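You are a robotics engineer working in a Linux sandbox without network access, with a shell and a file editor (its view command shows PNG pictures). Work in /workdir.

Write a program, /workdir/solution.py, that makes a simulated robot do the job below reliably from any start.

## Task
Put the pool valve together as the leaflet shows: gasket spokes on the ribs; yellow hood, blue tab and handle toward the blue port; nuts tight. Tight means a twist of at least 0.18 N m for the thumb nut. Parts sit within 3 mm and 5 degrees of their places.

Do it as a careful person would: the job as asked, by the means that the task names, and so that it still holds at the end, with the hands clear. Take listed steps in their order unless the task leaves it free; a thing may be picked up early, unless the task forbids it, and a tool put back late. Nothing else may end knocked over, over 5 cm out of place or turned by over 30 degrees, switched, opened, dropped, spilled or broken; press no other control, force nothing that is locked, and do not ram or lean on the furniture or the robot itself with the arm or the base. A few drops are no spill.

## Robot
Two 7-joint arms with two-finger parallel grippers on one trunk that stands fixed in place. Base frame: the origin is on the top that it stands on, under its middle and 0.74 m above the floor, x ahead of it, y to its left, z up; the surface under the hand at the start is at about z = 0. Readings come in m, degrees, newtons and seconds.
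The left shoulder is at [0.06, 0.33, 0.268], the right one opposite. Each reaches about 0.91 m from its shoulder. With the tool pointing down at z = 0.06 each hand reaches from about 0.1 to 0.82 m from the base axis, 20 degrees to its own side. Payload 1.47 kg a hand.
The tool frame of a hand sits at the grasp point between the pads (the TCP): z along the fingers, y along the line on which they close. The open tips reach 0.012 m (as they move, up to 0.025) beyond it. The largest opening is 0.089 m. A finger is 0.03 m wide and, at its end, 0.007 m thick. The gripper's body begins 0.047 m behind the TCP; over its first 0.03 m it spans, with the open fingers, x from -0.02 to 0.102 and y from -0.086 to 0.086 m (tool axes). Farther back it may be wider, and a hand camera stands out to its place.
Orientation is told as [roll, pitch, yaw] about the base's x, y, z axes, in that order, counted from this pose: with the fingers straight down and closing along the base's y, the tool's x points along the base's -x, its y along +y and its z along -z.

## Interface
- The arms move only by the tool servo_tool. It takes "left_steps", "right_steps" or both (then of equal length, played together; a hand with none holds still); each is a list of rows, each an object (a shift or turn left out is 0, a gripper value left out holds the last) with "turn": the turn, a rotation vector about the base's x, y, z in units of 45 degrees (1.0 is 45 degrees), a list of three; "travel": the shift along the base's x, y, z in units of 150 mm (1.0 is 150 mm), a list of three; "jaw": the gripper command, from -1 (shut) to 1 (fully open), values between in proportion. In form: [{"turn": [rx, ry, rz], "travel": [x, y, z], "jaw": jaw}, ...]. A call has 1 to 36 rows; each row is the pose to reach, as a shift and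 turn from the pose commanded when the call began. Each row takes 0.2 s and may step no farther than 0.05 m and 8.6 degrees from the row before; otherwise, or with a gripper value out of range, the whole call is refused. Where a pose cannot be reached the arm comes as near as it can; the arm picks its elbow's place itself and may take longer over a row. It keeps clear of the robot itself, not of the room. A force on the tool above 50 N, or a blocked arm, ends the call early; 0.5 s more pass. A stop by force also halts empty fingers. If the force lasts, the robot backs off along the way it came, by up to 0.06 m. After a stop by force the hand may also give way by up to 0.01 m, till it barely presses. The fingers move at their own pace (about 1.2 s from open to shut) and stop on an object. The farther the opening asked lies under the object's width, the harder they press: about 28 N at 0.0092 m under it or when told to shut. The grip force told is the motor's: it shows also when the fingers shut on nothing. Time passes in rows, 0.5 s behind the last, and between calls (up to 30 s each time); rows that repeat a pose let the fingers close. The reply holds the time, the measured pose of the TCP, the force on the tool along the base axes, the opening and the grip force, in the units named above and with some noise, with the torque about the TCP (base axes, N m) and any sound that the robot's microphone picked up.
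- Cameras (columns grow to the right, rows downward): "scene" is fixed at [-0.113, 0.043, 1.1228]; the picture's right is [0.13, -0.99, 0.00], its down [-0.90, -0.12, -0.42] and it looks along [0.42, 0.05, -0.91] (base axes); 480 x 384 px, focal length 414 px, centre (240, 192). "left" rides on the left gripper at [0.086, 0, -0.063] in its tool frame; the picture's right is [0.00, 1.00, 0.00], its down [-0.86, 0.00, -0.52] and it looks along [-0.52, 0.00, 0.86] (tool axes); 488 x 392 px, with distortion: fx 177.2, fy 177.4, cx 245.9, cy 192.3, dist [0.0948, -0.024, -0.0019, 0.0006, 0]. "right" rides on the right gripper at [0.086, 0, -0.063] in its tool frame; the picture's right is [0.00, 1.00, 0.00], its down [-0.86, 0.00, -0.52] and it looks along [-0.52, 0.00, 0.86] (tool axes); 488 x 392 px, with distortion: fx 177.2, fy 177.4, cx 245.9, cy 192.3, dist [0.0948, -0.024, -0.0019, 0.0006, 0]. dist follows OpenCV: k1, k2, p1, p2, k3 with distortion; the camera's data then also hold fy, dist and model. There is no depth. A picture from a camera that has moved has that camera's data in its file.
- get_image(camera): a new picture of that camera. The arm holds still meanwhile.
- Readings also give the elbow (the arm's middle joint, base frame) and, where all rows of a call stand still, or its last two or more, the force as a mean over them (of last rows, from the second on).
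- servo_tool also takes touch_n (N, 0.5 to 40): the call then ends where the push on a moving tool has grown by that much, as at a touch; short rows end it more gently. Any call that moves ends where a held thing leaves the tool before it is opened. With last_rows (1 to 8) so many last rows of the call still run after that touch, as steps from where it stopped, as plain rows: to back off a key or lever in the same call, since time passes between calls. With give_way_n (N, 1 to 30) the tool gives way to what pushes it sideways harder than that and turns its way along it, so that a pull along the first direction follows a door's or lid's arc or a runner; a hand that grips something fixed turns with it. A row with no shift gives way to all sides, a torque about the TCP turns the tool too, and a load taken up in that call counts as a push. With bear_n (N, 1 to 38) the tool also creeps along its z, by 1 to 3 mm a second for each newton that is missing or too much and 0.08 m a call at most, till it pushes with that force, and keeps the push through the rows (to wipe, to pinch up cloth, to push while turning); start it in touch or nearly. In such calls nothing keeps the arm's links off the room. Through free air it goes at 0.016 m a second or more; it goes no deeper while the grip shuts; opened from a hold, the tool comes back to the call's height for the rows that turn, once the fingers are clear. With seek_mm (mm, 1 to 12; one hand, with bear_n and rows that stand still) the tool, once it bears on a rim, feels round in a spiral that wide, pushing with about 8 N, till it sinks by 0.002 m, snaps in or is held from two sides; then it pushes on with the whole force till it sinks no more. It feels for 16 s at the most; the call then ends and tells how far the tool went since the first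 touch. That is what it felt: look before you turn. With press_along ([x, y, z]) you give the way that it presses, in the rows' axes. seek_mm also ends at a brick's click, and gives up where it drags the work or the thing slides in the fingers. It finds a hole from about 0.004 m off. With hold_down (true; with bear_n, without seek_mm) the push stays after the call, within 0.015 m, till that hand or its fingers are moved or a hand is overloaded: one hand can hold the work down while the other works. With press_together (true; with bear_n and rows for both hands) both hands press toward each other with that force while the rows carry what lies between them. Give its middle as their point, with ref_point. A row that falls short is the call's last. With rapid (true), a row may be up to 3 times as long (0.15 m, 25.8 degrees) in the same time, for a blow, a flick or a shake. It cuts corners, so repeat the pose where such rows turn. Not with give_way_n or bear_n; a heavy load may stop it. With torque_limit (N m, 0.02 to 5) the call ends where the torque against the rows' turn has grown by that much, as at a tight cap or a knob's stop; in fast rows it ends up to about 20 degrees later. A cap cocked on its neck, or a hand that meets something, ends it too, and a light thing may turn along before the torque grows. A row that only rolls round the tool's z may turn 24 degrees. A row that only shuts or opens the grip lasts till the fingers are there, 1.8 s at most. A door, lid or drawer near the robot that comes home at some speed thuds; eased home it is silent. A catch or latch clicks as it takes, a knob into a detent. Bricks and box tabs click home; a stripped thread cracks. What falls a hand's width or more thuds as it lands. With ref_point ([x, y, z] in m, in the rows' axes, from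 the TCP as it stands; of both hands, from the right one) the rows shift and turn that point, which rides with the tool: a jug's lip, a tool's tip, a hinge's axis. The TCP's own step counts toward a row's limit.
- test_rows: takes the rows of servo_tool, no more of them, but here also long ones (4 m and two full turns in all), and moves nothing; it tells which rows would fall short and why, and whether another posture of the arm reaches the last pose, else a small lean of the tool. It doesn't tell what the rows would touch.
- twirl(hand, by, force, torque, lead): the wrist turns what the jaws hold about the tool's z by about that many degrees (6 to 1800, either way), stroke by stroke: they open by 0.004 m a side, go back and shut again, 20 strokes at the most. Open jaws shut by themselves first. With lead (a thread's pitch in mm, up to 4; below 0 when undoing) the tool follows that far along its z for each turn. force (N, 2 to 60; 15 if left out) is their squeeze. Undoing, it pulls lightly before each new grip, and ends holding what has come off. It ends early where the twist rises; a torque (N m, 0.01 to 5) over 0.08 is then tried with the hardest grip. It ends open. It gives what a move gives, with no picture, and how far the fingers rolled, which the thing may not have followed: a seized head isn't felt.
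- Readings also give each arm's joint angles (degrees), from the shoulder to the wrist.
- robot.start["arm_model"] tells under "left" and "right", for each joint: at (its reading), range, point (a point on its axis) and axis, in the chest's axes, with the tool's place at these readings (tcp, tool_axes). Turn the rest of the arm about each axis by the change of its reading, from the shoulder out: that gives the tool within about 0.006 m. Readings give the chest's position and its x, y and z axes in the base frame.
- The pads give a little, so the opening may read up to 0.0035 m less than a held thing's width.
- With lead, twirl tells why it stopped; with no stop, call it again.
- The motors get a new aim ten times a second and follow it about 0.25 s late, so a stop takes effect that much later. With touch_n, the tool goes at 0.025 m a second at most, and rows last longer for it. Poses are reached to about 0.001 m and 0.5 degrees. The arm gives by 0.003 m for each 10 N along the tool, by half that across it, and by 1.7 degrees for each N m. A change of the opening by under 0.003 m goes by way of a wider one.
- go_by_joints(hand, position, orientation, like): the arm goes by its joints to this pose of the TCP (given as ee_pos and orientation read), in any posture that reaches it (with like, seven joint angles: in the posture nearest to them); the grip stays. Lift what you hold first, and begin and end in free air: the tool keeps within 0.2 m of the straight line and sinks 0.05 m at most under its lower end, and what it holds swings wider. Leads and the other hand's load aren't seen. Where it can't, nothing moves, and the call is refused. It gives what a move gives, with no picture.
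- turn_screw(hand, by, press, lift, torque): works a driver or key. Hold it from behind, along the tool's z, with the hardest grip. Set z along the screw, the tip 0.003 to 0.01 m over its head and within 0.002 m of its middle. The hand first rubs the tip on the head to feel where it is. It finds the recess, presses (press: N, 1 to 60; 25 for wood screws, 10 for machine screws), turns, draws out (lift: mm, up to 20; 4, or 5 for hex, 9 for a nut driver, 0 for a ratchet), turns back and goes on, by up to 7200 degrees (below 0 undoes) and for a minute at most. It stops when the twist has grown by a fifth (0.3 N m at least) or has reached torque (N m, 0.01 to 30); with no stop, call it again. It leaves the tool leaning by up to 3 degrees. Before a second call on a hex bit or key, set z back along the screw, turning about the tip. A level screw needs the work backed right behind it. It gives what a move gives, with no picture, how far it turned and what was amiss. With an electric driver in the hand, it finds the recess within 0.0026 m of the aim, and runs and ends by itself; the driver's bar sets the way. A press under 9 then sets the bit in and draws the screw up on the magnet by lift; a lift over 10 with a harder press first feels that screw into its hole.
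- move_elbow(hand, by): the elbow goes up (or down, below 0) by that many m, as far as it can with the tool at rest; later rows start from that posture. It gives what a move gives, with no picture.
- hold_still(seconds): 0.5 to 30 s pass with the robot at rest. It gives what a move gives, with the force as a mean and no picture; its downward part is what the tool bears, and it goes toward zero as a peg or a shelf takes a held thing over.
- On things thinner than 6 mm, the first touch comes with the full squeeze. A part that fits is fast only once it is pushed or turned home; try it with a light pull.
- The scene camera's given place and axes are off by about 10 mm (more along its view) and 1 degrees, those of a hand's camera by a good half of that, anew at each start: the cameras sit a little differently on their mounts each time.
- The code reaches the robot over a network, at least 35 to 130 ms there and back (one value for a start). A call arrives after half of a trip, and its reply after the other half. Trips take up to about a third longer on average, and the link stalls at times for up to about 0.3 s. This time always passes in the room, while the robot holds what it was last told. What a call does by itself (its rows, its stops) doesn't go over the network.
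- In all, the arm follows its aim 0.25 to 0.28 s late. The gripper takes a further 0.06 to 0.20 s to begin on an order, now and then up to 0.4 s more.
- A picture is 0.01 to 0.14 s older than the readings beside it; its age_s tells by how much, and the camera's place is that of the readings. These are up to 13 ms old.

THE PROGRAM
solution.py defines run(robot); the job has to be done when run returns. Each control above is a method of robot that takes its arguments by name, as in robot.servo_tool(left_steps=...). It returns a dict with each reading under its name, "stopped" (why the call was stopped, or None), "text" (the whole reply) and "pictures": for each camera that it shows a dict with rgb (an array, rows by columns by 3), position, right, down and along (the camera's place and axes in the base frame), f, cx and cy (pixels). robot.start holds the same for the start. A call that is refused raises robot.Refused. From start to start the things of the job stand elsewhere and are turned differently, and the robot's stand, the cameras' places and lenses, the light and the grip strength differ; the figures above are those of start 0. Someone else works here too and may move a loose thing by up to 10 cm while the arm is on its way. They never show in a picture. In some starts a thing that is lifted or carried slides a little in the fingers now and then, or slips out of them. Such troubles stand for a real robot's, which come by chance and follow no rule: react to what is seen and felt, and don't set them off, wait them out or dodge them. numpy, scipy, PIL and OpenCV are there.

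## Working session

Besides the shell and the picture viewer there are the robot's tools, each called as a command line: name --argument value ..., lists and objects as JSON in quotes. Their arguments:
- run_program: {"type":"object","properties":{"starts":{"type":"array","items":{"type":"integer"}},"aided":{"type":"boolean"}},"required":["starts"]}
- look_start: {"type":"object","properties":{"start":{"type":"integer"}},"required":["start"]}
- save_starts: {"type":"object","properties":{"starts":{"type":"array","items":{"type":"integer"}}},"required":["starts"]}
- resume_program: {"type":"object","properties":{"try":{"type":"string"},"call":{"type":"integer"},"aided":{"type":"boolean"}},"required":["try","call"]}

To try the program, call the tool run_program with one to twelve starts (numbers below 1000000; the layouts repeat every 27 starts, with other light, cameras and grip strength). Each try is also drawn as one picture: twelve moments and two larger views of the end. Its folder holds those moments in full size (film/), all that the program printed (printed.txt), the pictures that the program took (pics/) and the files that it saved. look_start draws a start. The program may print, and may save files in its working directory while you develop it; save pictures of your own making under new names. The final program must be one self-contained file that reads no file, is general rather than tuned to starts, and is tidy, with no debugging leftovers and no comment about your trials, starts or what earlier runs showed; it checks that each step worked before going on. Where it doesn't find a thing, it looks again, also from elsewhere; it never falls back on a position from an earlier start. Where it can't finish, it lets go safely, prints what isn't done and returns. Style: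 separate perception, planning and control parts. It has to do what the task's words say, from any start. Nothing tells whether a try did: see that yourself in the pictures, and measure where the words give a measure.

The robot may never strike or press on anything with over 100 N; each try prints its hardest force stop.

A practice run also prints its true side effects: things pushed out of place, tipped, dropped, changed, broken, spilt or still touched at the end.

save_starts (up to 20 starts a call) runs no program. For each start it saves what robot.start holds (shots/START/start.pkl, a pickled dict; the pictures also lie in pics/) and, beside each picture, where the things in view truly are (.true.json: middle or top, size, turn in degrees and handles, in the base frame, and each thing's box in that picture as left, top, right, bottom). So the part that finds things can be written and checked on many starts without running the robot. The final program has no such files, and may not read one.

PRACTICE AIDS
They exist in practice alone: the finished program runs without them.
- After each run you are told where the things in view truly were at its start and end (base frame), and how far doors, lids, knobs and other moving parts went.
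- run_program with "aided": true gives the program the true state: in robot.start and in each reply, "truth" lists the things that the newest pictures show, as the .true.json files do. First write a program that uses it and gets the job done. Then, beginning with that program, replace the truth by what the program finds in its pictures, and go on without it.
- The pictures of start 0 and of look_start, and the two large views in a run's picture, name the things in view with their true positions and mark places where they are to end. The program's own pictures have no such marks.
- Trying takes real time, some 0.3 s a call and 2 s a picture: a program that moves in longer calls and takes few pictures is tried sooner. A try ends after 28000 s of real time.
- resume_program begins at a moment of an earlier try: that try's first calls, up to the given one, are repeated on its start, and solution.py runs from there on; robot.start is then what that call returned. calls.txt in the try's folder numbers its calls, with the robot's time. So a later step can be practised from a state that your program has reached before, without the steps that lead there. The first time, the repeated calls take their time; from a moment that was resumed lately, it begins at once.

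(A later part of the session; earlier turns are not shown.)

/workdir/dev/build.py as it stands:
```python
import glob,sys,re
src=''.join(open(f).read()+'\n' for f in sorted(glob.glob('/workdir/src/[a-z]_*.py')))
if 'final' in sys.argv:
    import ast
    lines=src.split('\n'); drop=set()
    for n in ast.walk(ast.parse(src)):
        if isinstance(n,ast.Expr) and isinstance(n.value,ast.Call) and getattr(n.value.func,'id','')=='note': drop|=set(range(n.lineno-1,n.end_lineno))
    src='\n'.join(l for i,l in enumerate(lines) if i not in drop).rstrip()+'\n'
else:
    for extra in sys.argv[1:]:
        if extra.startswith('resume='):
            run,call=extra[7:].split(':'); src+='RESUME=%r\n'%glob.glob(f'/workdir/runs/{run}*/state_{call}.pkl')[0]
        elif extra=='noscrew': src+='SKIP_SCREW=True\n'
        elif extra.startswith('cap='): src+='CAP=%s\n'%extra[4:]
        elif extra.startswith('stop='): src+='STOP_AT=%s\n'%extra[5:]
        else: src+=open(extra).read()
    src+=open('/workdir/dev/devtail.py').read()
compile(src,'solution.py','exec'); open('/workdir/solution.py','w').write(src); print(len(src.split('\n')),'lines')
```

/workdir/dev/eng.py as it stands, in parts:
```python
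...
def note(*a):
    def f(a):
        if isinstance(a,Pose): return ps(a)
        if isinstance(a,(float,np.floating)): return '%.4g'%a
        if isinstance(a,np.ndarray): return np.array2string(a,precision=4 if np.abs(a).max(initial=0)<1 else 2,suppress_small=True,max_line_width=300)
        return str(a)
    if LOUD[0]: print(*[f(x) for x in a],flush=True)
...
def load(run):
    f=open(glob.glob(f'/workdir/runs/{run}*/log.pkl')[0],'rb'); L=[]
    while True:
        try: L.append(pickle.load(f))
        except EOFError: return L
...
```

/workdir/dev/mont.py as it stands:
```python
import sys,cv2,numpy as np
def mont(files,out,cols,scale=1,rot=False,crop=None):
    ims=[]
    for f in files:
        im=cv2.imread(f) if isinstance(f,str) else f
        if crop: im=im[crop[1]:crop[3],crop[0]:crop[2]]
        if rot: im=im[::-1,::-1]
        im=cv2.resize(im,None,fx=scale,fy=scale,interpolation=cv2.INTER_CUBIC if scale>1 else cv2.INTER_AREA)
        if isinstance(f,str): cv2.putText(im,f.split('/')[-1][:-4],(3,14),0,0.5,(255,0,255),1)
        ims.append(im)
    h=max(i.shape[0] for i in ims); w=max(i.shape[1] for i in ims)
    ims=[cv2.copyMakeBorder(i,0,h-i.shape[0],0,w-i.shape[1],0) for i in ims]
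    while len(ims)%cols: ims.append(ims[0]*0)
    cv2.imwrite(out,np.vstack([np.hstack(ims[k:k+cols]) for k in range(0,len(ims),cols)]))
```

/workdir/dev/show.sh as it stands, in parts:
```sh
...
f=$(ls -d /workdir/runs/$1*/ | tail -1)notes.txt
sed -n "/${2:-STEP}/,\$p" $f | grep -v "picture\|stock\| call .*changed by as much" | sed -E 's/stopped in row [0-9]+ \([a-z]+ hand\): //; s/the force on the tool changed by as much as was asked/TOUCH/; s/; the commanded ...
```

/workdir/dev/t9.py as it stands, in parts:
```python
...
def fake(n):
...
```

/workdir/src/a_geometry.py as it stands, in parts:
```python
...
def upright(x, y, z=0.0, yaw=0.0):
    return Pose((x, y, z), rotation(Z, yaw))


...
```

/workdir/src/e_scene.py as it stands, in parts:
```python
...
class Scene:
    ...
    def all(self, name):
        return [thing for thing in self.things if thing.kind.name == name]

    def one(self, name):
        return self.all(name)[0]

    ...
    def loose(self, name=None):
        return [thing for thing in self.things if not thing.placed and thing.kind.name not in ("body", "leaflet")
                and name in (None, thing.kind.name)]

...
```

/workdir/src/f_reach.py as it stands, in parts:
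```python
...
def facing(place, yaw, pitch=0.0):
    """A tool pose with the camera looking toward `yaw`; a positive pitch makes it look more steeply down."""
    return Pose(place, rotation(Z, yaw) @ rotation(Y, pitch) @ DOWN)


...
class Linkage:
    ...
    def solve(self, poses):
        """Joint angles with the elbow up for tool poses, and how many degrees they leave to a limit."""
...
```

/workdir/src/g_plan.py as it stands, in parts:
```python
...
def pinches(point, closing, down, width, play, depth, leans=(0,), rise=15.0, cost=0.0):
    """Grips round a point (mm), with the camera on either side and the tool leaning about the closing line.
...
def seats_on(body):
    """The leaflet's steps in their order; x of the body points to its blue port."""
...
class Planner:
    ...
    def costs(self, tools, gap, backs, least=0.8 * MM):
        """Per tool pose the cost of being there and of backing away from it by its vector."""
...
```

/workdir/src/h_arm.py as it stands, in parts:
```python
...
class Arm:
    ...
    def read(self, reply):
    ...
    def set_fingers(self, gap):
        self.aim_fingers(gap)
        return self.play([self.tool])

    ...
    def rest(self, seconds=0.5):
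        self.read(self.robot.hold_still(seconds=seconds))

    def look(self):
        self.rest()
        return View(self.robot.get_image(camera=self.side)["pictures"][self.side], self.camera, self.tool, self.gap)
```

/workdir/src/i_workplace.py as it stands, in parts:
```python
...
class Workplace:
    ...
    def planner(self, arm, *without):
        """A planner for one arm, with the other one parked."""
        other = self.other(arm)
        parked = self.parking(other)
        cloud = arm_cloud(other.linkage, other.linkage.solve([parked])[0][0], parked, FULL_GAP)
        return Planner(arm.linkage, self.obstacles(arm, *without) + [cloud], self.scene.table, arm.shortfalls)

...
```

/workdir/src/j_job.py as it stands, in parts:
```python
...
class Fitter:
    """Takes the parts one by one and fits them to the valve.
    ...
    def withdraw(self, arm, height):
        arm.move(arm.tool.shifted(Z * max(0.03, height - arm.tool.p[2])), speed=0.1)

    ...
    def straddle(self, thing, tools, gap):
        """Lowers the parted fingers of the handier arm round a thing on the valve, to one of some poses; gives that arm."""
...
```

```bash
cd /workdir; cat dev/probe1.py | head -30; export OPENBLAS_NUM_THREADS=1; cat > dev/t47.py <<'E'
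from eng import *
L=load('023_start32')
for n in (209,210,211,212):
    nm,kw,r=L[n]; print(n,nm,{k:(v if not isinstance(v,list) else len(v)) for k,v in kw.items()}); print(r['text'][:1500] if isinstance(r,dict) else r); print()
E
cd dev; python3 t47.py; cat ../src/a_geometry.py | sed -n 1,110p
```

```text
def run(robot):
    W = Workplace(robot); out = []
    L, R = W.arms
    for arm in W.arms:
        W.travel(arm, W.station(arm, 45, 0.25), alone=False)
    rng = np.random.default_rng(0)
    def test(arm, poses):
        o = arm.tool
        rows = [{"travel": ((p.p - o.p) / 0.15).tolist(), "turn": (turn_between(o.R, p.R) / 45).tolist()} for p in poses]
        try: r = robot.test_rows(**{arm.side + "_steps": rows})
        except robot.Refused as e: r = {'text': 'REFUSED ' + str(e)}
        return r
    # the other arm's base, the pole, the own base
    for k, (centre, n) in enumerate(((R.linkage.shoulder, 120), (np.array([-0.03, 0, 0]), 60), (L.linkage.shoulder, 100))):
        for i in range(n):
            a = rng.uniform(0, 100) if k == 0 else rng.uniform(-50, 50) if k == 1 else rng.uniform(-90, 110)
            yaw = rng.uniform(0, 360); z = rng.choice([0.02, 0.09, 0.2]); pitch = rng.choice([0, 0, -20, 20])
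            far = facing((centre[0] + polar(0.33, a)[0], centre[1] + polar(0.33, a)[1], z), yaw, pitch)
            near = facing((centre[0] + polar(0.06, a)[0], centre[1] + polar(0.06, a)[1], z), yaw, pitch)
            if k == 2 or True:
                pl = swing(L.linkage, L.tool, far, FULL_GAP, np.zeros((0, 3)), [], -1)
                if pl is None: continue
                way = pl[0][2::4] + [far, near]
            r = test(L, way)
            if i < 2: print(r['text'], list(r.keys()))
            out.append((k, [(p.p, p.R) for p in way], r['text']))
    pickle.dump((out, L.joints, R.joints, (L.tool.p, L.tool.R), (R.tool.p, R.tool.R), robot.start['arm_model']), open('probe.pkl', 'wb'))
209 servo_tool {'right_steps': 15, 'torque_limit': 0.1}
clock: 370.4
left_ee_pos: [0.3666, 0.5883, 0.3002]
left_orientation: [0.4, 4.9, -139.8]
left_contact_force: [0.2, 0.2, 0.3]
left_torque: [-0.02, 0.01, 0.04]
left_finger_gap: 0.0888
left_gripper_force: 0.1
left_joint angles: [-18.5, -20.3, -18.7, 125.4, -6.8, 69.1, 6.0]
left_elbow: [0.0032, 0.3279, 0.5584]
right_ee_pos: [0.2931, 0.1471, 0.1226]
right_orientation: [0.2, 0.2, 104.7]
right_contact_force: [-1.2, 0.5, -0.1]
right_torque: [-0.03, 0.01, -0.06]
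right_finger_gap: 0.0241
right_gripper_force: 9.0
right_joint angles: [44.4, 19.9, 21.2, 111.0, -9.1, 51.0, 145.6]
right_elbow: [0.1514, -0.2169, 0.5263]
right joints allow a turn about the tool's z of: [30.0, -350.0]
chest position: [-0.0002, -0.0, 0.268]
chest axes: [[1.0, 0.0, 0.0], [0.0, 1.0, 0.0], [0.0, 0.0, 1.0]]

210 servo_tool {'right_steps': 15}
clock: 374.4
left_ee_pos: [0.3666, 0.5883, 0.3003]
left_orientation: [0.4, 4.9, -139.8]
left_contact_force: [-1.0, -0.8, -0.2]
left_torque: [-0.02, -0.02, 0.01]
left_finger_gap: 0.0888
left_gripper_force: 0.0
left_joint angles: [-18.5, -20.3, -18.7, 125.4, -6.8, 69.1, 6.0]
left_elbow: [0.0032, 0.3279, 0.5584]
right_ee_pos: [0.2936, 0.1465, 0.1243]
right_orientation: [0.3, 0.0, 55.6]
right_contact_force: [0.0, 0.4, 0.0]
right_torque: [-0.04, 0.02, 0.02]
right_finger_gap: 0.0328
right_gripper_force: 0.1
right_joint angles: [3.8, 43.6, 72.3, 108.4, -46.4, 64.5, -141.2]
right_elbow: [0.2702, -0.2657, 0.4678]
right joints allow a turn about the tool's z of: [340.0, -40.0]
chest position: [-0.0002, -0.0, 0.268]
chest axes: [[1.0, 0.0, 0.0], [0.0, 1.0, 0.0], [0.0, 0.0, 1.0]]

211 servo_tool {'right_steps': 15, 'torque_limit': 0.1}
clock: 378.4
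left_ee_pos: [0.3666, 0.5882, 0.3003]
left_orientation: [0.3, 4.9, -139.8]
left_contact_force: [-0.5, -0.3, -0.1]
left_torque: [0.01, 0.0, -0.03]
left_finger_gap: 0.0888
left_gripper_force: 0.1
left_joint angles: [-18.5, -20.3, -18.7, 125.4, -6.8, 69.1, 6.0]
left_elbow: [0.0032, 0.3279, 0.5584]
right_ee_pos: [0.2933, 0.1468, 0.1233]
right_orientation: [0.3, 0.1, 124.0]
right_contact_force: [-0.6, 0.4, 0.1]
right_torque: [-0.03, 0.01, -0.07]
right_finger_gap: 0.0241
right_gripper_force: 11.7
right_joint angles: [43.6, 19.9, 22.1, 111.0, -9.4, 51.1, 126.4]
right_elbow: [0.1539, -0.2143, 0.5251]
right joints allow a turn about the tool's z of: [50.0, -330.0]
chest position: [-0.0002, -0.0, 0.268]
chest axes: [[1.0, 0.0, 0.0], [0.0, 1.0, 0.0], [0.0, 0.0, 1.0]]
stopped in row 15 (right hand): the torque grew by the amount asked; the commanded pose is now the measured one

212 twirl {'hand': 'right', 'by': 900, 'force': 15, 'torque': 0.28, 'lead': 1.0}
clock: 398.8
left_ee_pos: [0.3666, 0.5882, 0.3003]
left_orientation: [0.4, 4.9, -139.8]
left_contact_force: [-0.1, 0.4, 0.1]
left_mean force: [0.01, 0.09, 0.27]
left_torque: [-0.03, -0.03, 0.0]
left_finger_gap: 0.0888
left_gripper_force: 0.0
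left_joint angles: [-18.5, -20.3, -18.7, 125.4, -6.8, 69.1, 6.0]
left_elbow: [0.0032, 0.3279, 0.5584]
right_ee_pos: [0.2934, 0.1465, 0.1232]
right_orientation: [-0.3, -0.3, -71.6]
right_contact_force: [-0.2, 0.0, 0.0]
right_mean force: [0.0, -0.08, 0.14]
right_torque: [0.01, 0.02, 0.0]
right_finger_gap: 0.0373
right_gripper_force: 0.1
right_joint angles: [22.2, 25.9, 46.5, 110.1, -23.0, 54.1, -28.7]
right_elbow: [0.195, -0.2333, 0.5154]
chest position: [-0.0002, -0.0, 0.268]
chest axes: [[1.0, 0.0, 0.0], [0.0, 1.0, 0.0], [0.0, 0.0, 1.0]]
fingers rolled: 10.0
strokes: 2
stopped: the twist at the wrist rose to the torque asked for

import re
from contextlib import suppress
from functools import cached_property, lru_cache, partial
from operator import itemgetter

import cv2
import numpy as np
from scipy.linalg import block_diag
from scipy.ndimage import maximum_filter
from scipy.spatial import ConvexHull
from scipy.spatial.transform import Rotation, Slerp

# ======================================================================================
# Geometry: poses and solids
# ======================================================================================

MM = 0.001
X, Y, Z = np.eye(3)
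by_score = itemgetter(0)


def unit(v):
    return v / np.maximum(np.linalg.norm(v, axis=-1, keepdims=True), 1e-12)


def rotation(axis, degrees):
    return Rotation.from_rotvec(unit(np.asarray(axis, float)) * np.radians(degrees)).as_matrix()


def turn_between(a, b):
    """Rotation vector in degrees that takes the orientation a to b."""
    return Rotation.from_matrix(b @ a.T).as_rotvec(degrees=True)


def angle_between(a, b):
    return np.degrees(np.arctan2(np.linalg.norm(np.cross(a, b)), np.dot(a, b)))


def wrap(degrees, period=360.0):
    return (degrees + period / 2) % period - period / 2


class Pose:
    """A rigid placement; `a @ b` chains two, and `a(points)` maps points."""

    def __init__(self, p=(0, 0, 0), R=np.eye(3)):
        self.p, self.R = np.array(p, float), np.array(R, float)

    def __matmul__(self, other):
        return Pose(self(other.p), self.R @ other.R)

    def __call__(self, points):
        return np.asarray(points) @ self.R.T + self.p

    @property
    def inv(self):
        return Pose(-self.R.T @ self.p, self.R.T)

    @property
    def yaw(self):
        return np.degrees(np.arctan2(self.R[1, 0], self.R[0, 0]))

    @property
    def tilt(self):
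        return angle_between(self.R[:, 2], Z)

    def apart(self, other):
        """How far another pose is from this one, in m and degrees."""
        return np.linalg.norm(other.p - self.p), np.linalg.norm(turn_between(self.R, other.R))

    def shifted(self, by):
        return Pose(self.p + by, self.R)

    def turned(self, R, about=None):
        about = self.p if about is None else about
        return Pose(about + R @ (self.p - about), R @ self.R)

    def nudged(self, step):
        """Shifted by step[:3] and turned about its own origin by step[3:] (radians)."""
        return Pose(self.p + step[:3], Rotation.from_rotvec(step[3:]).as_matrix() @ self.R)


def upright(x, y, z=0.0, yaw=0.0):
    return Pose((x, y, z), rotation(Z, yaw))


class Solid:
    """A convex piece of a shape, given in mm; a colour of None cuts it away."""

    def __init__(self, corners, colour, lines=None, barrel=None):
        self.corners, self.colour, self.barrel = np.asarray(corners, float) * MM, colour, barrel
        hull = ConvexHull(self.corners)
        keep = np.unique(hull.equations.round(6), axis=0, return_index=True)[1]
        self.planes = hull.equations[keep]
        self.lines = self.creases(hull) if lines is None else lines

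    def creases(self, hull):
        lines = []
        for i, face in enumerate(hull.simplices):
            for j in hull.neighbors[i]:
                if j > i and hull.equations[i, :3] @ hull.equations[j, :3] < 0.97:
                    a, b = self.corners[np.intersect1d(face, hull.simplices[j])]
                    count = max(2, int(np.linalg.norm(b - a) / (2.5 * MM)))
                    along = (np.arange(count)[:, None] + 0.5) / count
                    lines.append((a + along * (b - a), np.tile(unit(b - a), (count, 1))))
        return lines


def block(x, y, z, colour, yaw=0.0):
    return Solid(np.array([(a, b, c) for a in x for b in y for c in z]) @ rotation(Z, yaw).T, colour)
```

```bash
cd /workdir/dev; export OPENBLAS_NUM_THREADS=1; cat > t48.py <<'E'
from t9 import *
for n in [int(a) for a in sys.argv[1:]]:
    F=fake(n); sc=F.scene; seats=seats_on(sc.one('body').pose)
    for seat in seats[:9]:
        th=sc.loose(seat.kind.name)
        if th: th[0].pose=seat.pose; th[0].placed=True; seat.part=th[0]
    for seat in seats[5:9]:
        d=[np.linalg.norm((seat.pose.p-a.linkage.shoulder)[:2]) for a in F.arms]
        if min(d)>0.245: continue
        print('layout',n,'stud',seat.pose.p*1e3,np.round(d,3))
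        for a in F.arms:
            P=F.place.planner(a,seat.part)
            for lean in (0,10,-10,20,-20,30,-30):
                g=pinches((0,0,11.5),Y,-Z,25.2,8,7,(lean,),rise=7)[0]
                tools=[seat.pose@upright(0,0,0,-y)@g.tool for y in range(0,360,8)]
                c=P.costs(tools,0.034,0.04*Z)-abs(lean)/40; j=a.linkage.solve(tools)[0]
                print('  %5s %3d '%(a.side,lean)+''.join('.' if not np.isfinite(x) else str(min(9,int(x*2))) for x in c), ''.join('|' if abs(x)>160 else ' ' for x in j[:,6]))
E
python3 t48.py 5 4 11 19 21 13
```

```text
layout 5 stud [186.97 253.03  93.  ] [0.15 0.6 ]
   left   0 .............................................                                     |||||    
   left  10 444..........................44445.........44                                    |||||||   
   left -10 ......4444333333333333444....................                                     ||||     
   left  20 23344.....................4433222224....42222                                   |||||||||  
   left -20 ....4432222222222.2222223344.................                                      ||      
   left  30 222234...................43322222234....43222                                 |||||||||||| 
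   left -30 ...4322222222222...2222232334................                                              
  right   0 .............................................                       |||||                  
  right  10 567...........................6..............                       |||||                  
  right -10 .......66555444454455679.....................                        ||||                  
  right  20 4446........................7655............5                       ||||||                 
  right -20 .....754333222222.223345.7...................                        |||                   
  right  30 4334..........................55445......5544                       |||||                  
  right -30 .......432211111...11234.56..................                         |                    
layout 5 stud [186.97 146.97  93.  ] [0.22 0.49]
   left   0 2222222222222222222222222222222222222222..322                                        ||||| 
   left  10 222222222333444.......444433222222222223..422                                       |||||| 
   left -10 44433332222222222222222222222222334445.......                                        ||||  
   left  20 222222222344.............443222222222234..532                                      ||||||||
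   left -20 ...4332222222111111111112222222234...........                                         |||  
   left  30 22222223223...............43222222222245...43 |                                   |||||||||
   left -30 ...44...22111111111111111112232234...........                                         ||   
  right   0 221111111111111111122334..3332211112233344333                       |||||                  
  right  10 211111111222223333444446..5432211111222333322                       ||||||                 
  right -10 322222211110000011111122.52221122222334466443                        ||||                  
  right  20 111111112334455566777778..5432211111122222222                      |||||||                 
  right -20 543222110000000001111112.42111223444556....75                         ||                   
  right  30 11111111234...............6432211111111111111                      |||||||                 
  right -30 ..433...0000000000111111421111234............                         |                    
layout 4 stud [236.97 303.03  93.  ] [0.18 0.66]
   left   0 444444444444444444444444444444445.....4444444                                  |||||       
   left  10 444...................444333322223..422222333                                 |||||||      
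   left -10 44433322222222223222333444...................                                  ||||        
   left  20 2344..................443222222234...42222222                                |||||||||     
   left -20 43222222222222222.22222334..................4                                   |||        
   left  30 2234.................4432222222245...43222222                               |||||||||||    
   left -30 3222222111211112...22222334.................4                                    |         
  right   0 555555555555555555566678..77667.........65555                       |||||                  
  right  10 445566....................765555.......443333                       ||||||                 
  right -10 .76654333322222232233456..77.................                        ||||                  
  right  20 333456..........................6554444433322                       ||||||                 
  right -20 ..........2111111.122345.877.................                        ||||                  
  right  30 22345.............................44333332222                       ||||||                 
  right -30 ...........21101...111247667.................                         ||                   
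layout 4 stud [236.97 196.97  93.  ] [0.22 0.56]
   left   0 22222222222222222222222222222222222223..22222                                     |||||    
   left  10 2222222334444.......444333222222222224..42222                                     ||||||   
   left -10 43332232222222222222222222222333444........44                                      ||||    
   left  20 2222222344.............443222222222235..43222                                    ||||||||  
   left -20 .4322222222111111111112222222334.............                                      |||     
   left  30 222222234...............4222222222234...54222                                   |||||||||| 
   left -30 .4323...111111111111111112222234.............                                       ||     
  right   0 1111111111111111111223335.5332222233344433322                        |||||                 
  right  10 101111222223333333334444..5332211222333333221                       ||||||                 
  right -10 2221112110000000111111224.433222233445.644332                        ||||                  
  right  20 100011222344556.....7666..5322111112222222211                       ||||||                 
  right -20 4322110000000000011111123.2222233445.......54                         |||                  
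  right  30 000001123356...........7..6332211111111111110                       ||||||                 
  right -30 64322...10000000001111112.211223457..........                          |                   
layout 11 stud [ 236.97 -196.97   93.  ] [0.56 0.22]
   left   0 332221111111111111111111233344433322122333..4 |                                        ||||
   left  10 444433333333222221111111222333333222112234..5 |                                       |||||
   left -10 21111111000000011111222223445.5443322222335.3                                          ||||
   left  20 667.....6654433221100001112222222211112234..6 |                                       |||||
   left -20 21111110000000000.11223456......55443222224.2                                           |||
   left  30 8..........7543221000000111111111111112234..8 |                                       |||||
   left -30 1111100000100001...2335...........65332111242                                            | 
  right   0 22222222222222222222222222224.422222222222222                            |||||             
  right  10 444........444333222222222224..32222222222333                           |||||||            
  right -10 22222222222222223222334444.......544433222222                             ||||             
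  right  20 ..............43322222222223...42222222222234                          |||||||||           
  right -20 22111111111112222.22344.............443222222                             |||              
  right  30 ..............43222222222234...43222222222234                         |||||||||||          
  right -30 1111111111111112...223...............43222221                              ||              
layout 11 stud [ 236.97 -303.03   93.  ] [0.66 0.18]
   left   0 77665555555555555555555555557.........66779.9 |                                        ||||
   left  10 ..................655443333345.......555669.9 |                                        ||||
   left -10 5543323222222233344566..................778.8 |                                        ||||
   left  20 ..................654332223334444455......... |                                        ||||
   left -20 43221111111113..........................777.5                                           |||
   left  30 ..................65332222233333345.......... |                                        ||||
   left -30 32111...0111.............................66.4                                            ||
  right   0 4444444444444444444444444444445.....444444444                                |||||         
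  right  10 4...................444333222223..42222233344                               ||||||         
  right -10 333222322222222222333444..................444                                ||||          
  right  20 44..................433222222234..53222222233                              ||||||||        
  right -20 222222222222222222222334..................443                                 ||           
  right  30 34.................433222222234....4322222222                             |||||||||||      
  right -30 22222...11111111222222234.................432                                  |           
layout 19 stud [236.97 203.03  93.  ] [0.22 0.56]
   left   0 22222222222222222222222222222222233334.533332                                     |||||    
   left  10 222222333444.........44433222222222224..32222                                    |||||||   
   left -10 4333222222222222222222222222233444.........44                                      ||||    
   left  20 222222234..............44322222222223...42222                                   |||||||||  
   left -20 .4322222222111111.11122222222344.............                                      |||     
   left  30 222222234...............4222222222234...43222                                  ||||||||||| 
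   left -30 .432222211211111...111112222224..............                                       ||     
  right   0 1111111122222222222223346.5333222233444443322                        |||||                 
  right  10 111111222233333333444445..5332212223333333222                       ||||||                 
  right -10 2222111111000000111111225.43322233344...54432                        ||||                  
  right  20 10001122334456.......766..5322111122222222211                       ||||||                 
  right -20 43221100000000000.1111123.3222334455.......65                         |||                  
  right  30 000001223457...........8..6332211111111111111                       ||||||                 
  right -30 6543211110100001...111113.21123346...........                          |                   
layout 21 stud [236.97 203.03  93.  ] [0.22 0.56]
   left   0 22222222222222222222222222222222223334.533332                                     |||||    
   left  10 222222333444.........44433222222222224..32222                                    |||||||   
   left -10 4333222222222222222222222222233444.........44                                      ||||    
   left  20 222222234..............44322222222223...42222                                    ||||||||  
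   left -20 .4322222222111111.11122222222344.............                                      |||     
   left  30 222222234...............4222222222234...43222                                  ||||||||||| 
   left -30 .432222211211111...111112222223..............                                       ||     
  right   0 1111111122222222222223346.5333222233444443322                        |||||                 
  right  10 111111222233333333444445..5332212223333333222                       ||||||                 
  right -10 2222111111000000111111225.43322233344...54432                        ||||                  
  right  20 10001122334456.......766..5322111122222222211                       ||||||                 
  right -20 43221100000000000.1111123.3222334455.......65                         |||                  
  right  30 000001223457...........8..6332211111111111111                       ||||||                 
  right -30 6543211110100001...111113.21123346...........                          |                   
layout 13 stud [286.97 253.03  93.  ] [0.24 0.63]
   left   0 222222222222222222222222222222222224.42222222                                   |||||      
   left  10 222222233344444444333222222222222234..3222222                                  |||||||     
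   left -10 222222222222222222222222222223334444.44443332                                    |||       
   left  20 22222234............432222222222224...4222222                                 |||||||||    
   left -20 22222221111111111.1112222222344...........443                                    |||       
   left  30 22222234.............42222222222234...4322222                                |||||||||||   
   left -30 2222211111111111...11111222234.............43                                    |||       
  right   0 0000000000000011111111224.4222122233333221100                        |||||                 
  right  10 0000111112222222222222334.5322111222222211000                        |||||                 
  right -10 1111111110000000111111223.4322222334433322111                         ||||                 
  right  20 000011222334555555555.........221111111110000                        |||||                 
  right -20 .......2111100000.1111122.332223345566655544.                         |||                  
  right  30 00001122345......................111111111000                        |||||                 
  right -30 ..........211001...111112.22223456...........                          ||                  
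```

```bash
cd /workdir; cat > dev/probe2.py <<'E'

def _probe(F):
    F.seats = seats_on(F.scene.one("body").pose); seat = F.seats[5]
    nut = min(F.scene.all("nut"), key=lambda t: np.linalg.norm(t.pose.p - seat.pose.p))
    place = seat.pose((0, 0, 0.03))
    arm = F.straddle(nut, [facing(place, yaw) for yaw in range(0, 360, 30)], 0.04)
    def turn(deg, step, still=0, **o):
        n = max(1, int(np.ceil(abs(deg) / step)))
        rows = [{"turn": [0, 0, float(-deg * (i + 1) / n / 45)], "jaw": arm.jaw} for i in range(n)]
        arm.read(F.robot.servo_tool(**{arm.side + "_steps": rows + rows[-1:] * still}, **o))
        note("turn", deg, "yaw", arm.tool.yaw, "T", arm.torque, arm.gap, arm.force, arm.stopped)
    def truth():
        arm.look(); note("truth", [(t['centre'], t['yaw']) for t in _TRUTH if 'nut' in t['name']])
    truth()
    arm.set_fingers(0.0)
    for i in range(8):
        turn(1, 1)
        if abs(arm.torque[2]) > 0.4: break
    truth()
    turn(-70, 3); truth()
    for i in range(25):
        turn(4, 2)
        if abs(arm.torque[2]) > 0.33: break
    arm.rest(); note("rest", arm.torque); arm.rest(2); note("rest", arm.torque); truth()
    for step in (1.5, 4):
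        turn(-40, 3)
        turn(36 * step, step, torque_limit=0.25); truth()
        for i in range(3):
            turn(10, 1, torque_limit=0.25)
        truth()
        for i in range(8):
            turn(1, 1)
            if abs(arm.torque[2]) > 0.4: break
        truth()
    arm.set_fingers(0.04); F.withdraw(arm, 0.2)
Fitter.assemble = _probe
E
python3 dev/build.py resume=023_start32:216 cap=600 dev/probe2.py; ls runs/023_start32 | head -30
```

```text
2230 lines
calls.txt
film
film.png
log.pkl
notes.txt
pics
printed.txt
solution.py
state_121.pkl
state_149.pkl
state_173.pkl
state_216.pkl
state_43.pkl
state_72.pkl
state_98.pkl
```

resume_program --try "023_start32" --call 216 --aided true

```text
start 32: the program ran to its end; ended at 490 s after 78 calls; force stops 0; side effects: none; picture: runs/024_start32/film.png
truly, at the start (base frame, m): spoked gasket middle [0.388, 0.387, 0.007], turned -84.0 degrees; valve rotor middle [0.154, 0.617, 0.054], turned 177.0 degrees; thrust washer middle [0.332, 0.399, 0.003], turned 76.0 degrees; valve spring middle [0.429, 0.548, 0.012], turned 90.0 degrees; valve cover middle [0.22, -0.018, 0.021], turned -85.0 degrees; valve handle middle [0.387, 0.128, 0.013], turned 141.0 degrees; handle pin middle [0.452, -0.113, 0.018], turned -104.0 degrees; thumb nut middle [0.074, -0.229, 0.009], turned -8.0 degrees; thumb nut middle [0.223, -0.338, 0.009], turned 129.0 degrees; thumb nut middle [0.461, -0.176, 0.009], turned 97.0 degrees; thumb nut middle [0.06, -0.131, 0.009], turned -70.0 degrees; pin holder middle [0.452, -0.113, 0.009], turned -104.0 degrees; handle rest middle [0.38, 0.026, 0.017], turned -90.0 degrees; leaflet middle [0.578, 0.191, 0.133], turned -91.0 degrees; gasket rest middle [0.24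, 0.41, 0.006], turned -90.0 degrees
truly, at the end (base frame, m): spoked gasket middle [0.24, 0.199, 0.054], turned -151.0 degrees; valve rotor middle [0.24, 0.2, 0.097], turned -90.0 degrees; thrust washer middle [0.24, 0.201, 0.081], turned 31.0 degrees; valve spring middle [0.241, 0.2, 0.096], turned 10.0 degrees; valve cover middle [0.239, 0.192, 0.106], turned -90.0 degrees; valve handle middle [0.387, 0.128, 0.013], turned 141.0 degrees; handle pin middle [0.452, -0.113, 0.018], turned -104.0 degrees; thumb nut middle [0.074, -0.229, 0.009], turned -8.0 degrees; thumb nut middle [0.223, -0.338, 0.009], turned 129.0 degrees; thumb nut middle [0.293, 0.147, 0.101], turned 85.0 degrees; thumb nut middle [0.06, -0.131, 0.009], turned -70.0 degrees; handle rest middle [0.38, 0.026, 0.017], turned -90.0 degrees; leaflet middle [0.578, 0.191, 0.133], turned -91.0 degrees; gasket rest middle [0.24, 0.41, 0.006], turned -90.0 degrees; rotor rest middle [0.132, 0.549, 0.011], turned -90.0 degrees; pin holder middle [0.452, -0.113, 0.009], turned -104.0 degrees
The valve is assembled.
END clock 490 real 230
```

```bash
cd /workdir; grep -v picture runs/024_start32/notes.txt | grep -v " call " | sed -E 's/stopped in row ([0-9]+) \([a-z]+ hand\): /row \1 /; s/; the commanded pose.*(got|one)//' | cut -c1-200
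```

```text
 405.1 travel right (293.1 147.0 163.0 y60.0 t180.0) [0.0009 0.2   ] [ 27.  20.  41. 108. -15.  58.  14.] [ 64.  14.   0. 107.  -0.  59.   4.] None 
 408.1   settled [ 0.0003 -0.0004  0.0002] [0.1    0.1732 0.    ] 
 409.2 truth [([0.074, -0.229, 0.009], -8.0), ([0.223, -0.338, 0.009], 129.0), ([0.293, 0.147, 0.101], 85.0), ([0.06, -0.131, 0.009], -70.0)] 
 411.4 turn 1 yaw 59.7 T [-0.01 -0.03  0.34] 0.0242 [-0.4 -1.1  0.5] None 
 412.2 turn 1 yaw 58.7 T [-0.09 -0.1   0.36] 0.0242 [-0.1  0.2  0.8] None 
 412.9 turn 1 yaw 57.7 T [-0.04 -0.08  0.36] 0.0242 [ 0.1 -0.1  0.4] None 
 413.7 turn 1 yaw 56.7 T [0.08 0.02 0.31] 0.0242 [ 1.2 -0.8 -0.2] None 
 414.5 turn 1 yaw 55.7 T [-0.11 -0.02  0.41] 0.025 [-0.3 -1.9  1. ] None 
 415.5 truth [([0.074, -0.229, 0.009], -8.0), ([0.223, -0.338, 0.009], 129.0), ([0.293, 0.147, 0.101], 82.0), ([0.06, -0.131, 0.009], -70.0)] 
 421.0 turn -70 yaw 125 T [-0.02 -0.06 -0.01] 0.0241 [-1.6  2.3 -0.3] None 
 422.1 truth [([0.074, -0.229, 0.009], -8.0), ([0.223, -0.338, 0.009], 129.0), ([0.293, 0.147, 0.102], 147.0), ([0.06, -0.131, 0.009], -70.0)] 
 423.1 turn 4 yaw 121.5 T [-0.06  0.02  0.01] 0.0241 [-2.3  1.7  0.5] None 
 424.0 turn 4 yaw 117.3 T [-0.01 -0.02  0.06] 0.0241 [-3.4  2.1  0.7] None 
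 425.0 turn 4 yaw 112.9 T [0.02 0.   0.03] 0.0241 [-1.7  1.4  0.3] None 
 426.0 turn 4 yaw 109.1 T [-0.03  0.03  0.02] 0.0241 [-2.2  1.9 -1.1] None 
 426.9 turn 4 yaw 105.2 T [0.03 0.01 0.03] 0.0241 [-2.9  2.3  0.4] None 
 427.9 turn 4 yaw 101.3 T [0.04 0.   0.04] 0.0241 [-1.4  2.2  0.7] None 
 428.9 turn 4 yaw 97.1 T [ 0.07 -0.03 -0.01] 0.0241 [-4.3  0.3  1.8] None 
 429.8 turn 4 yaw 93.2 T [0.08 0.11 0.  ] 0.0241 [-1.5  1.4  0.8] None 
 430.8 turn 4 yaw 89.4 T [ 0.   -0.01  0.02] 0.0241 [-3.2  2.6 -0.8] None 
 431.8 turn 4 yaw 85.1 T [0.   0.04 0.11] 0.0241 [-2.8  1.   0.2] None 
 432.7 turn 4 yaw 81 T [ 0.05 -0.03  0.1 ] 0.0241 [-3.2  2.6  1. ] None 
 433.7 turn 4 yaw 77.3 T [-0.02  0.06  0.13] 0.0241 [-3.4  2.5  0.3] None 
 434.8 turn 4 yaw 73.3 T [ 0.   -0.05  0.2 ] 0.0241 [-2.6  1.8 -0.1] None 
 435.7 turn 4 yaw 69.6 T [-0.01 -0.03  0.24] 0.0241 [-2.   1.   0.5] None 
 436.7 turn 4 yaw 65.5 T [0.05 0.09 0.25] 0.0241 [-2.3  0.6  0.2] None 
 437.6 turn 4 yaw 61.8 T [-0.1  -0.07  0.33] 0.0241 [-2.6  0.8 -0.2] None 
 438.6 turn 4 yaw 57.7 T [0.06 0.03 0.4 ] 0.0241 [-2.3  0.8 -0.5] None 
 439.6 rest [0.24 0.14 0.18] 
 442.2 rest [-0.2  -0.04  0.25] 
 443.2 truth [([0.074, -0.229, 0.009], -8.0), ([0.223, -0.338, 0.009], 129.0), ([0.293, 0.147, 0.101], 82.0), ([0.06, -0.131, 0.009], -70.0)] 
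 446.6 turn -40 yaw 97 T [ 0.03  0.06 -0.04] 0.0241 [-2.1  3.6 -0.9] None 
 453.8 turn 54 yaw 69.6 T [ 0.06  0.05 -0.09] 0.0241 [-0.6  0.1 -0.1] row 19 the torque grew by the amount asked 
 454.8 truth [([0.074, -0.229, 0.009], -8.0), ([0.223, -0.338, 0.009], 129.0), ([0.293, 0.147, 0.101], 92.0), ([0.06, -0.131, 0.009], -70.0)] 
 456.0 turn 10 yaw 68.6 T [-0.02  0.07 -0.11] 0.0241 [-1.2  0.1  0.4] row 3 the torque grew by the amount asked 
 457.1 turn 10 yaw 68 T [ 0.02  0.07 -0.14] 0.0241 [-0.3  0.8  0.1] row 3 the torque grew by the amount asked 
 458.2 turn 10 yaw 67.2 T [-0.03 -0.08 -0.15] 0.0241 [-0.2 -0.1  1. ] row 3 the torque grew by the amount asked 
 459.3 truth [([0.074, -0.229, 0.009], -8.0), ([0.223, -0.338, 0.009], 129.0), ([0.293, 0.147, 0.101], 90.0), ([0.06, -0.131, 0.009], -70.0)] 
 460.1 turn 1 yaw 66.9 T [ 0.01 -0.03  0.25] 0.0241 [ 0.1 -0.1 -0.8] None 
 460.8 turn 1 yaw 65.9 T [ 0.01 -0.03  0.25] 0.0241 [-1.6 -2.8  2.2] None 
 461.6 turn 1 yaw 64.7 T [-0.07 -0.09  0.27] 0.0241 [ 0.  -1.5  0.5] None 
 462.4 turn 1 yaw 64 T [ 0.   -0.06  0.32] 0.0241 [-0.7  0.2 -0.5] None 
 463.1 turn 1 yaw 62.9 T [-0.09 -0.13  0.26] 0.0241 [ 0.  -0.6  0.6] None 
 463.9 turn 1 yaw 61.8 T [-0.09 -0.07  0.32] 0.0241 [-0.3  0.5  0. ] None 
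 464.6 turn 1 yaw 61.1 T [-0.04  0.    0.37] 0.0241 [ 1.1  0.5 -1.1] None 
 465.4 turn 1 yaw 60 T [0.16 0.17 0.28] 0.0242 [1.4 0.  0. ] None 
 466.4 truth [([0.074, -0.229, 0.009], -8.0), ([0.223, -0.338, 0.009], 129.0), ([0.293, 0.147, 0.101], 84.0), ([0.06, -0.131, 0.009], -70.0)] 
 469.9 turn -40 yaw 99.5 T [ 0.01 -0.01 -0.01] 0.0242 [0.  0.4 0.9] None 
 473.0 turn 144 yaw 70.4 T [-0.1  -0.14 -0.1 ] 0.0242 [-1.5  1.3  0.9] row 8 the torque grew by the amount asked 
 474.1 truth [([0.074, -0.229, 0.009], -8.0), ([0.223, -0.338, 0.009], 129.0), ([0.293, 0.147, 0.101], 93.0), ([0.06, -0.131, 0.009], -70.0)] 
 475.2 turn 10 yaw 69.7 T [-0.07 -0.08 -0.17] 0.0242 [-0.3 -0.4  0.4] row 3 the torque grew by the amount asked 
 476.2 turn 10 yaw 69.1 T [-0.04 -0.09 -0.09] 0.0242 [-1.2  0.9 -0.6] row 3 the torque grew by the amount asked 
 477.3 turn 10 yaw 68.5 T [-0.03  0.07 -0.12] 0.0242 [-0.8 -0.7  0.6] row 3 the torque grew by the amount asked 
 478.4 truth [([0.074, -0.229, 0.009], -8.0), ([0.223, -0.338, 0.009], 129.0), ([0.293, 0.147, 0.101], 91.0), ([0.06, -0.131, 0.009], -70.0)] 
 479.2 turn 1 yaw 68.2 T [-0.04 -0.04  0.28] 0.0242 [ 0.9 -1.3  0. ] None 
 479.9 turn 1 yaw 67.4 T [-0.05 -0.04  0.25] 0.0242 [ 0.4  0.7 -0.3] None 
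 480.7 turn 1 yaw 66.2 T [-0.09 -0.04  0.27] 0.0242 [-0.5  0.   1. ] None 
 481.5 turn 1 yaw 65.4 T [0.03 0.14 0.21] 0.0242 [ 0.2 -0.2  0.1] None 
 482.2 turn 1 yaw 64.3 T [-0.03 -0.04  0.31] 0.0242 [-0.4 -0.4  0.9] None 
 483.0 turn 1 yaw 63.4 T [-0.08 -0.04  0.33] 0.0242 [-0.1 -0.6  0.5] None 
 483.8 turn 1 yaw 62.4 T [-0.07 -0.05  0.39] 0.0242 [-0.1 -1.2  0.6] None 
 484.5 turn 1 yaw 61.3 T [0.13 0.02 0.26] 0.0241 [ 1.1 -0.2 -0.3] None 
 485.6 truth [([0.074, -0.229, 0.009], -8.0), ([0.223, -0.338, 0.009], 129.0), ([0.293, 0.147, 0.101], 85.0), ([0.06, -0.131, 0.009], -70.0)] 
 490.3 END real 229.5 cpu 0.3317 
```

```bash
cd /workdir; cat runs/0*/notes.txt | grep " call " | sed -E 's/^ *[0-9.]+ +call [0-9]+ //; s/[0-9.]+/N/g; s/(left|right)/S/g' | sort | uniq -c | sort -rn | head -30 | cut -c1-330; cat runs/0*/notes.txt | grep "^ *[0-9.]* travel" | awk '{print $NF}' | sort | uniq -c
```

```text
    158 servo_tool stopped in row N (S hand): the force on the tool changed by as much as was asked; the commanded pose now lies on the row's line, as far along as the tool got [] 
     50  N STEP N nut after call N 
     33 twirl it turns too hard, or the strokes slip, at about N N m [] 
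     32 servo_tool stopped in row N (S hand): the torque grew by the amount asked; the commanded pose is now the measured one [] 
     27 twirl the twist at the wrist rose to the torque asked for [] 
     16  N STEP N washer after call N 
     16  N STEP N rotor after call N 
     16   N STEP N gasket after call N 
     15  N STEP N spring after call N 
     15  N STEP N cover after call N 
      9 servo_tool stopped in row N (S hand): it sank and bears again, or is held from two sides; the commanded pose is now the measured one [] 
      9 Traceback (most recent call last):
      8  N STEP N pin after call N 
      8  N STEP N handle after call N 
      4 servo_tool stopped in row N (S hand): the held thing S the tool; the commanded pose is now the measured one [] 
      2 servo_tool stopped in row N (S hand): the force on the tool passed its limit at N N (the readings are from after the stop); the commanded pose is now the measured one [] 
      2    N STEP N nut after call N 
      1 servo_tool stopped in row N (S hand): the arm was blocked; the commanded pose is now the measured one [] 
      1    N STEP N rotor after call N 
      1    N STEP N pin after call N 
      1    N STEP N cover after call N 
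   1626 None
      2 one
```

```bash
cd /workdir; grep -H "call .*twirl" runs/0*/notes.txt | sed -E 's#runs/##; s#/notes.txt##; s/ +/ /g' | cut -c1-130; grep -h "clasp" runs/0*/notes.txt | wc -l; cd dev; cat > t49.py <<'E'
from eng import *
for run in sorted(glob.glob('/workdir/runs/0*')):
    try: L=load(run.split('/')[-1])
    except Exception: continue
    g=[r[s+'_gripper_force'] for nm,kw,r in L if isinstance(r,dict) and 'left_gripper_force' in r for s in('left','right')]
    short=[l for nm,kw,r in L if isinstance(r,dict) for l in r.get('text','').split('\n') if 'short' in l or 'reach' in l]
    print(run[-12:],np.percentile([x for x in g if x>15] or [0],[50,100]),short[:2])
E
OPENBLAS_NUM_THREADS=1 python3 t49.py | cut -c1-330
```

```text
012_start0: 487.0 call 203 twirl the twist at the wrist rose to the torque asked for [] 
013_start0: 423.2 call 227 twirl the twist at the wrist rose to the torque asked for [] 
014_start0: 409.9 call 223 twirl the twist at the wrist rose to the torque asked for [] 
014_start0: 689.9 call 367 twirl the twist at the wrist rose to the torque asked for [] 
014_start0: 809.2 call 418 twirl the twist at the wrist rose to the torque asked for [] 
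015_start0: 915.5 call 468 twirl the twist at the wrist rose to the torque asked for [] 
015_start0: 945.4 call 480 twirl the twist at the wrist rose to the torque asked for [] 
015_start0: 967.6 call 487 twirl the twist at the wrist rose to the torque asked for [] 
015_start0:1002.8 call 494 twirl it turns too hard, or the strokes slip, at about 0.17 N m [] 
015_start0:1030.9 call 495 twirl it turns too hard, or the strokes slip, at about 0.15 N m [] 
015_start0:1151.5 call 497 twirl it turns too hard, or the strokes slip, at about 0.16 N m [] 
015_start0:1186.3 call 503 twirl it turns too hard, or the strokes slip, at about 0.17 N m [] 
015_start0:1212.1 call 504 twirl it turns too hard, or the strokes slip, at about 0.13 N m [] 
015_start0:1238.7 call 505 twirl it turns too hard, or the strokes slip, at about 0.16 N m [] 
015_start0:1265.9 call 506 twirl it turns too hard, or the strokes slip, at about 0.14 N m [] 
015_start0:1303.7 call 514 twirl it turns too hard, or the strokes slip, at about 0.15 N m [] 
015_start0:1331.3 call 515 twirl it turns too hard, or the strokes slip, at about 0.17 N m [] 
015_start0:1358.5 call 516 twirl it turns too hard, or the strokes slip, at about 0.14 N m [] 
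015_start0:1383.7 call 517 twirl it turns too hard, or the strokes slip, at about 0.15 N m [] 
015_start0:1450.0 call 525 twirl it turns too hard, or the strokes slip, at about 0.14 N m [] 
015_start0:1540.5 call 527 twirl it turns too hard, or the strokes slip, at about 0.16 N m [] 
015_start0:1567.2 call 528 twirl it turns too hard, or the strokes slip, at about 0.22 N m [] 
015_start0:1603.5 call 536 twirl it turns too hard, or the strokes slip, at about 0.17 N m [] 
015_start0:1630.8 call 537 twirl it turns too hard, or the strokes slip, at about 0.17 N m [] 
015_start0:1657.7 call 538 twirl it turns too hard, or the strokes slip, at about 0.18 N m [] 
015_start0:1756.3 call 547 twirl it turns too hard, or the strokes slip, at about 0.16 N m [] 
015_start0:1913.5 call 550 twirl it turns too hard, or the strokes slip, at about 0.19 N m [] 
015_start0:1969.2 call 556 twirl it turns too hard, or the strokes slip, at about 0.13 N m [] 
015_start0:2015.7 call 557 twirl it turns too hard, or the strokes slip, at about 0.14 N m [] 
015_start0:2042.6 call 558 twirl it turns too hard, or the strokes slip, at about 0.17 N m [] 
015_start0:2092.1 call 559 twirl it turns too hard, or the strokes slip, at about 0.17 N m [] 
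015_start0:2129.2 call 567 twirl it turns too hard, or the strokes slip, at about 0.15 N m [] 
015_start0:2155.6 call 568 twirl it turns too hard, or the strokes slip, at about 0.18 N m [] 
015_start0:2183.4 call 569 twirl it turns too hard, or the strokes slip, at about 0.17 N m [] 
015_start0:2208.8 call 570 twirl it turns too hard, or the strokes slip, at about 0.17 N m [] 
015_start0:2309.5 call 579 twirl it turns too hard, or the strokes slip, at about 0.18 N m [] 
015_start0:2398.0 call 581 twirl it turns too hard, or the strokes slip, at about 0.16 N m [] 
015_start0:2455.8 call 589 twirl it turns too hard, or the strokes slip, at about 0.14 N m [] 
015_start0:2482.2 call 590 twirl it turns too hard, or the strokes slip, at about 0.17 N m [] 
015_start0:2541.3 call 591 twirl it turns too hard, or the strokes slip, at about 0.15 N m [] 
015_start0:2568.0 call 592 twirl it turns too hard, or the strokes slip, at about 0.15 N m [] 
020_start15: 429.4 call 230 twirl the twist at the wrist rose to the torque asked for [] 
020_start17: 389.9 call 219 twirl the twist at the wrist rose to the torque asked for [] 
022_start10: 634.3 call 311 twirl the twist at the wrist rose to the torque asked for [] 
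022_start10: 775.8 call 366 twirl the twist at the wrist rose to the torque asked for [] 
022_start10: 898.7 call 415 twirl the twist at the wrist rose to the torque asked for [] 
022_start11: 399.7 call 222 twirl the twist at the wrist rose to the torque asked for [] 
022_start11: 517.0 call 268 twirl the twist at the wrist rose to the torque asked for [] 
022_start17: 411.2 call 225 twirl the twist at the wrist rose to the torque asked for [] 
022_start17: 534.3 call 276 twirl the twist at the wrist rose to the torque asked for [] 
022_start17: 649.6 call 319 twirl the twist at the wrist rose to the torque asked for [] 
022_start17: 766.9 call 363 twirl the twist at the wrist rose to the torque asked for [] 
022_start4: 426.7 call 229 twirl the twist at the wrist rose to the torque asked for [] 
022_start4: 561.2 call 283 twirl the twist at the wrist rose to the torque asked for [] 
022_start5: 414.2 call 217 twirl the twist at the wrist rose to the torque asked for [] 
023_start32: 398.8 call 212 twirl the twist at the wrist rose to the torque asked for [] 
023_start47: 422.1 call 223 twirl the twist at the wrist rose to the torque asked for [] 
023_start47: 600.5 call 289 twirl the twist at the wrist rose to the torque asked for [] 
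023_start47: 712.7 call 329 twirl the twist at the wrist rose to the torque asked for [] 
023_start47: 826.2 call 373 twirl the twist at the wrist rose to the torque asked for [] 
167Traceback (most recent call last):
  File "/workdir/dev/t49.py", line 5, in <module>
    g=[r[s+'_gripper_force'] for nm,kw,r in L if isinstance(r,dict) and 'left_gripper_force' in r for s in('left','right')]
                                 ^^^^^^^
ValueError: too many values to unpack (expected 3)
```

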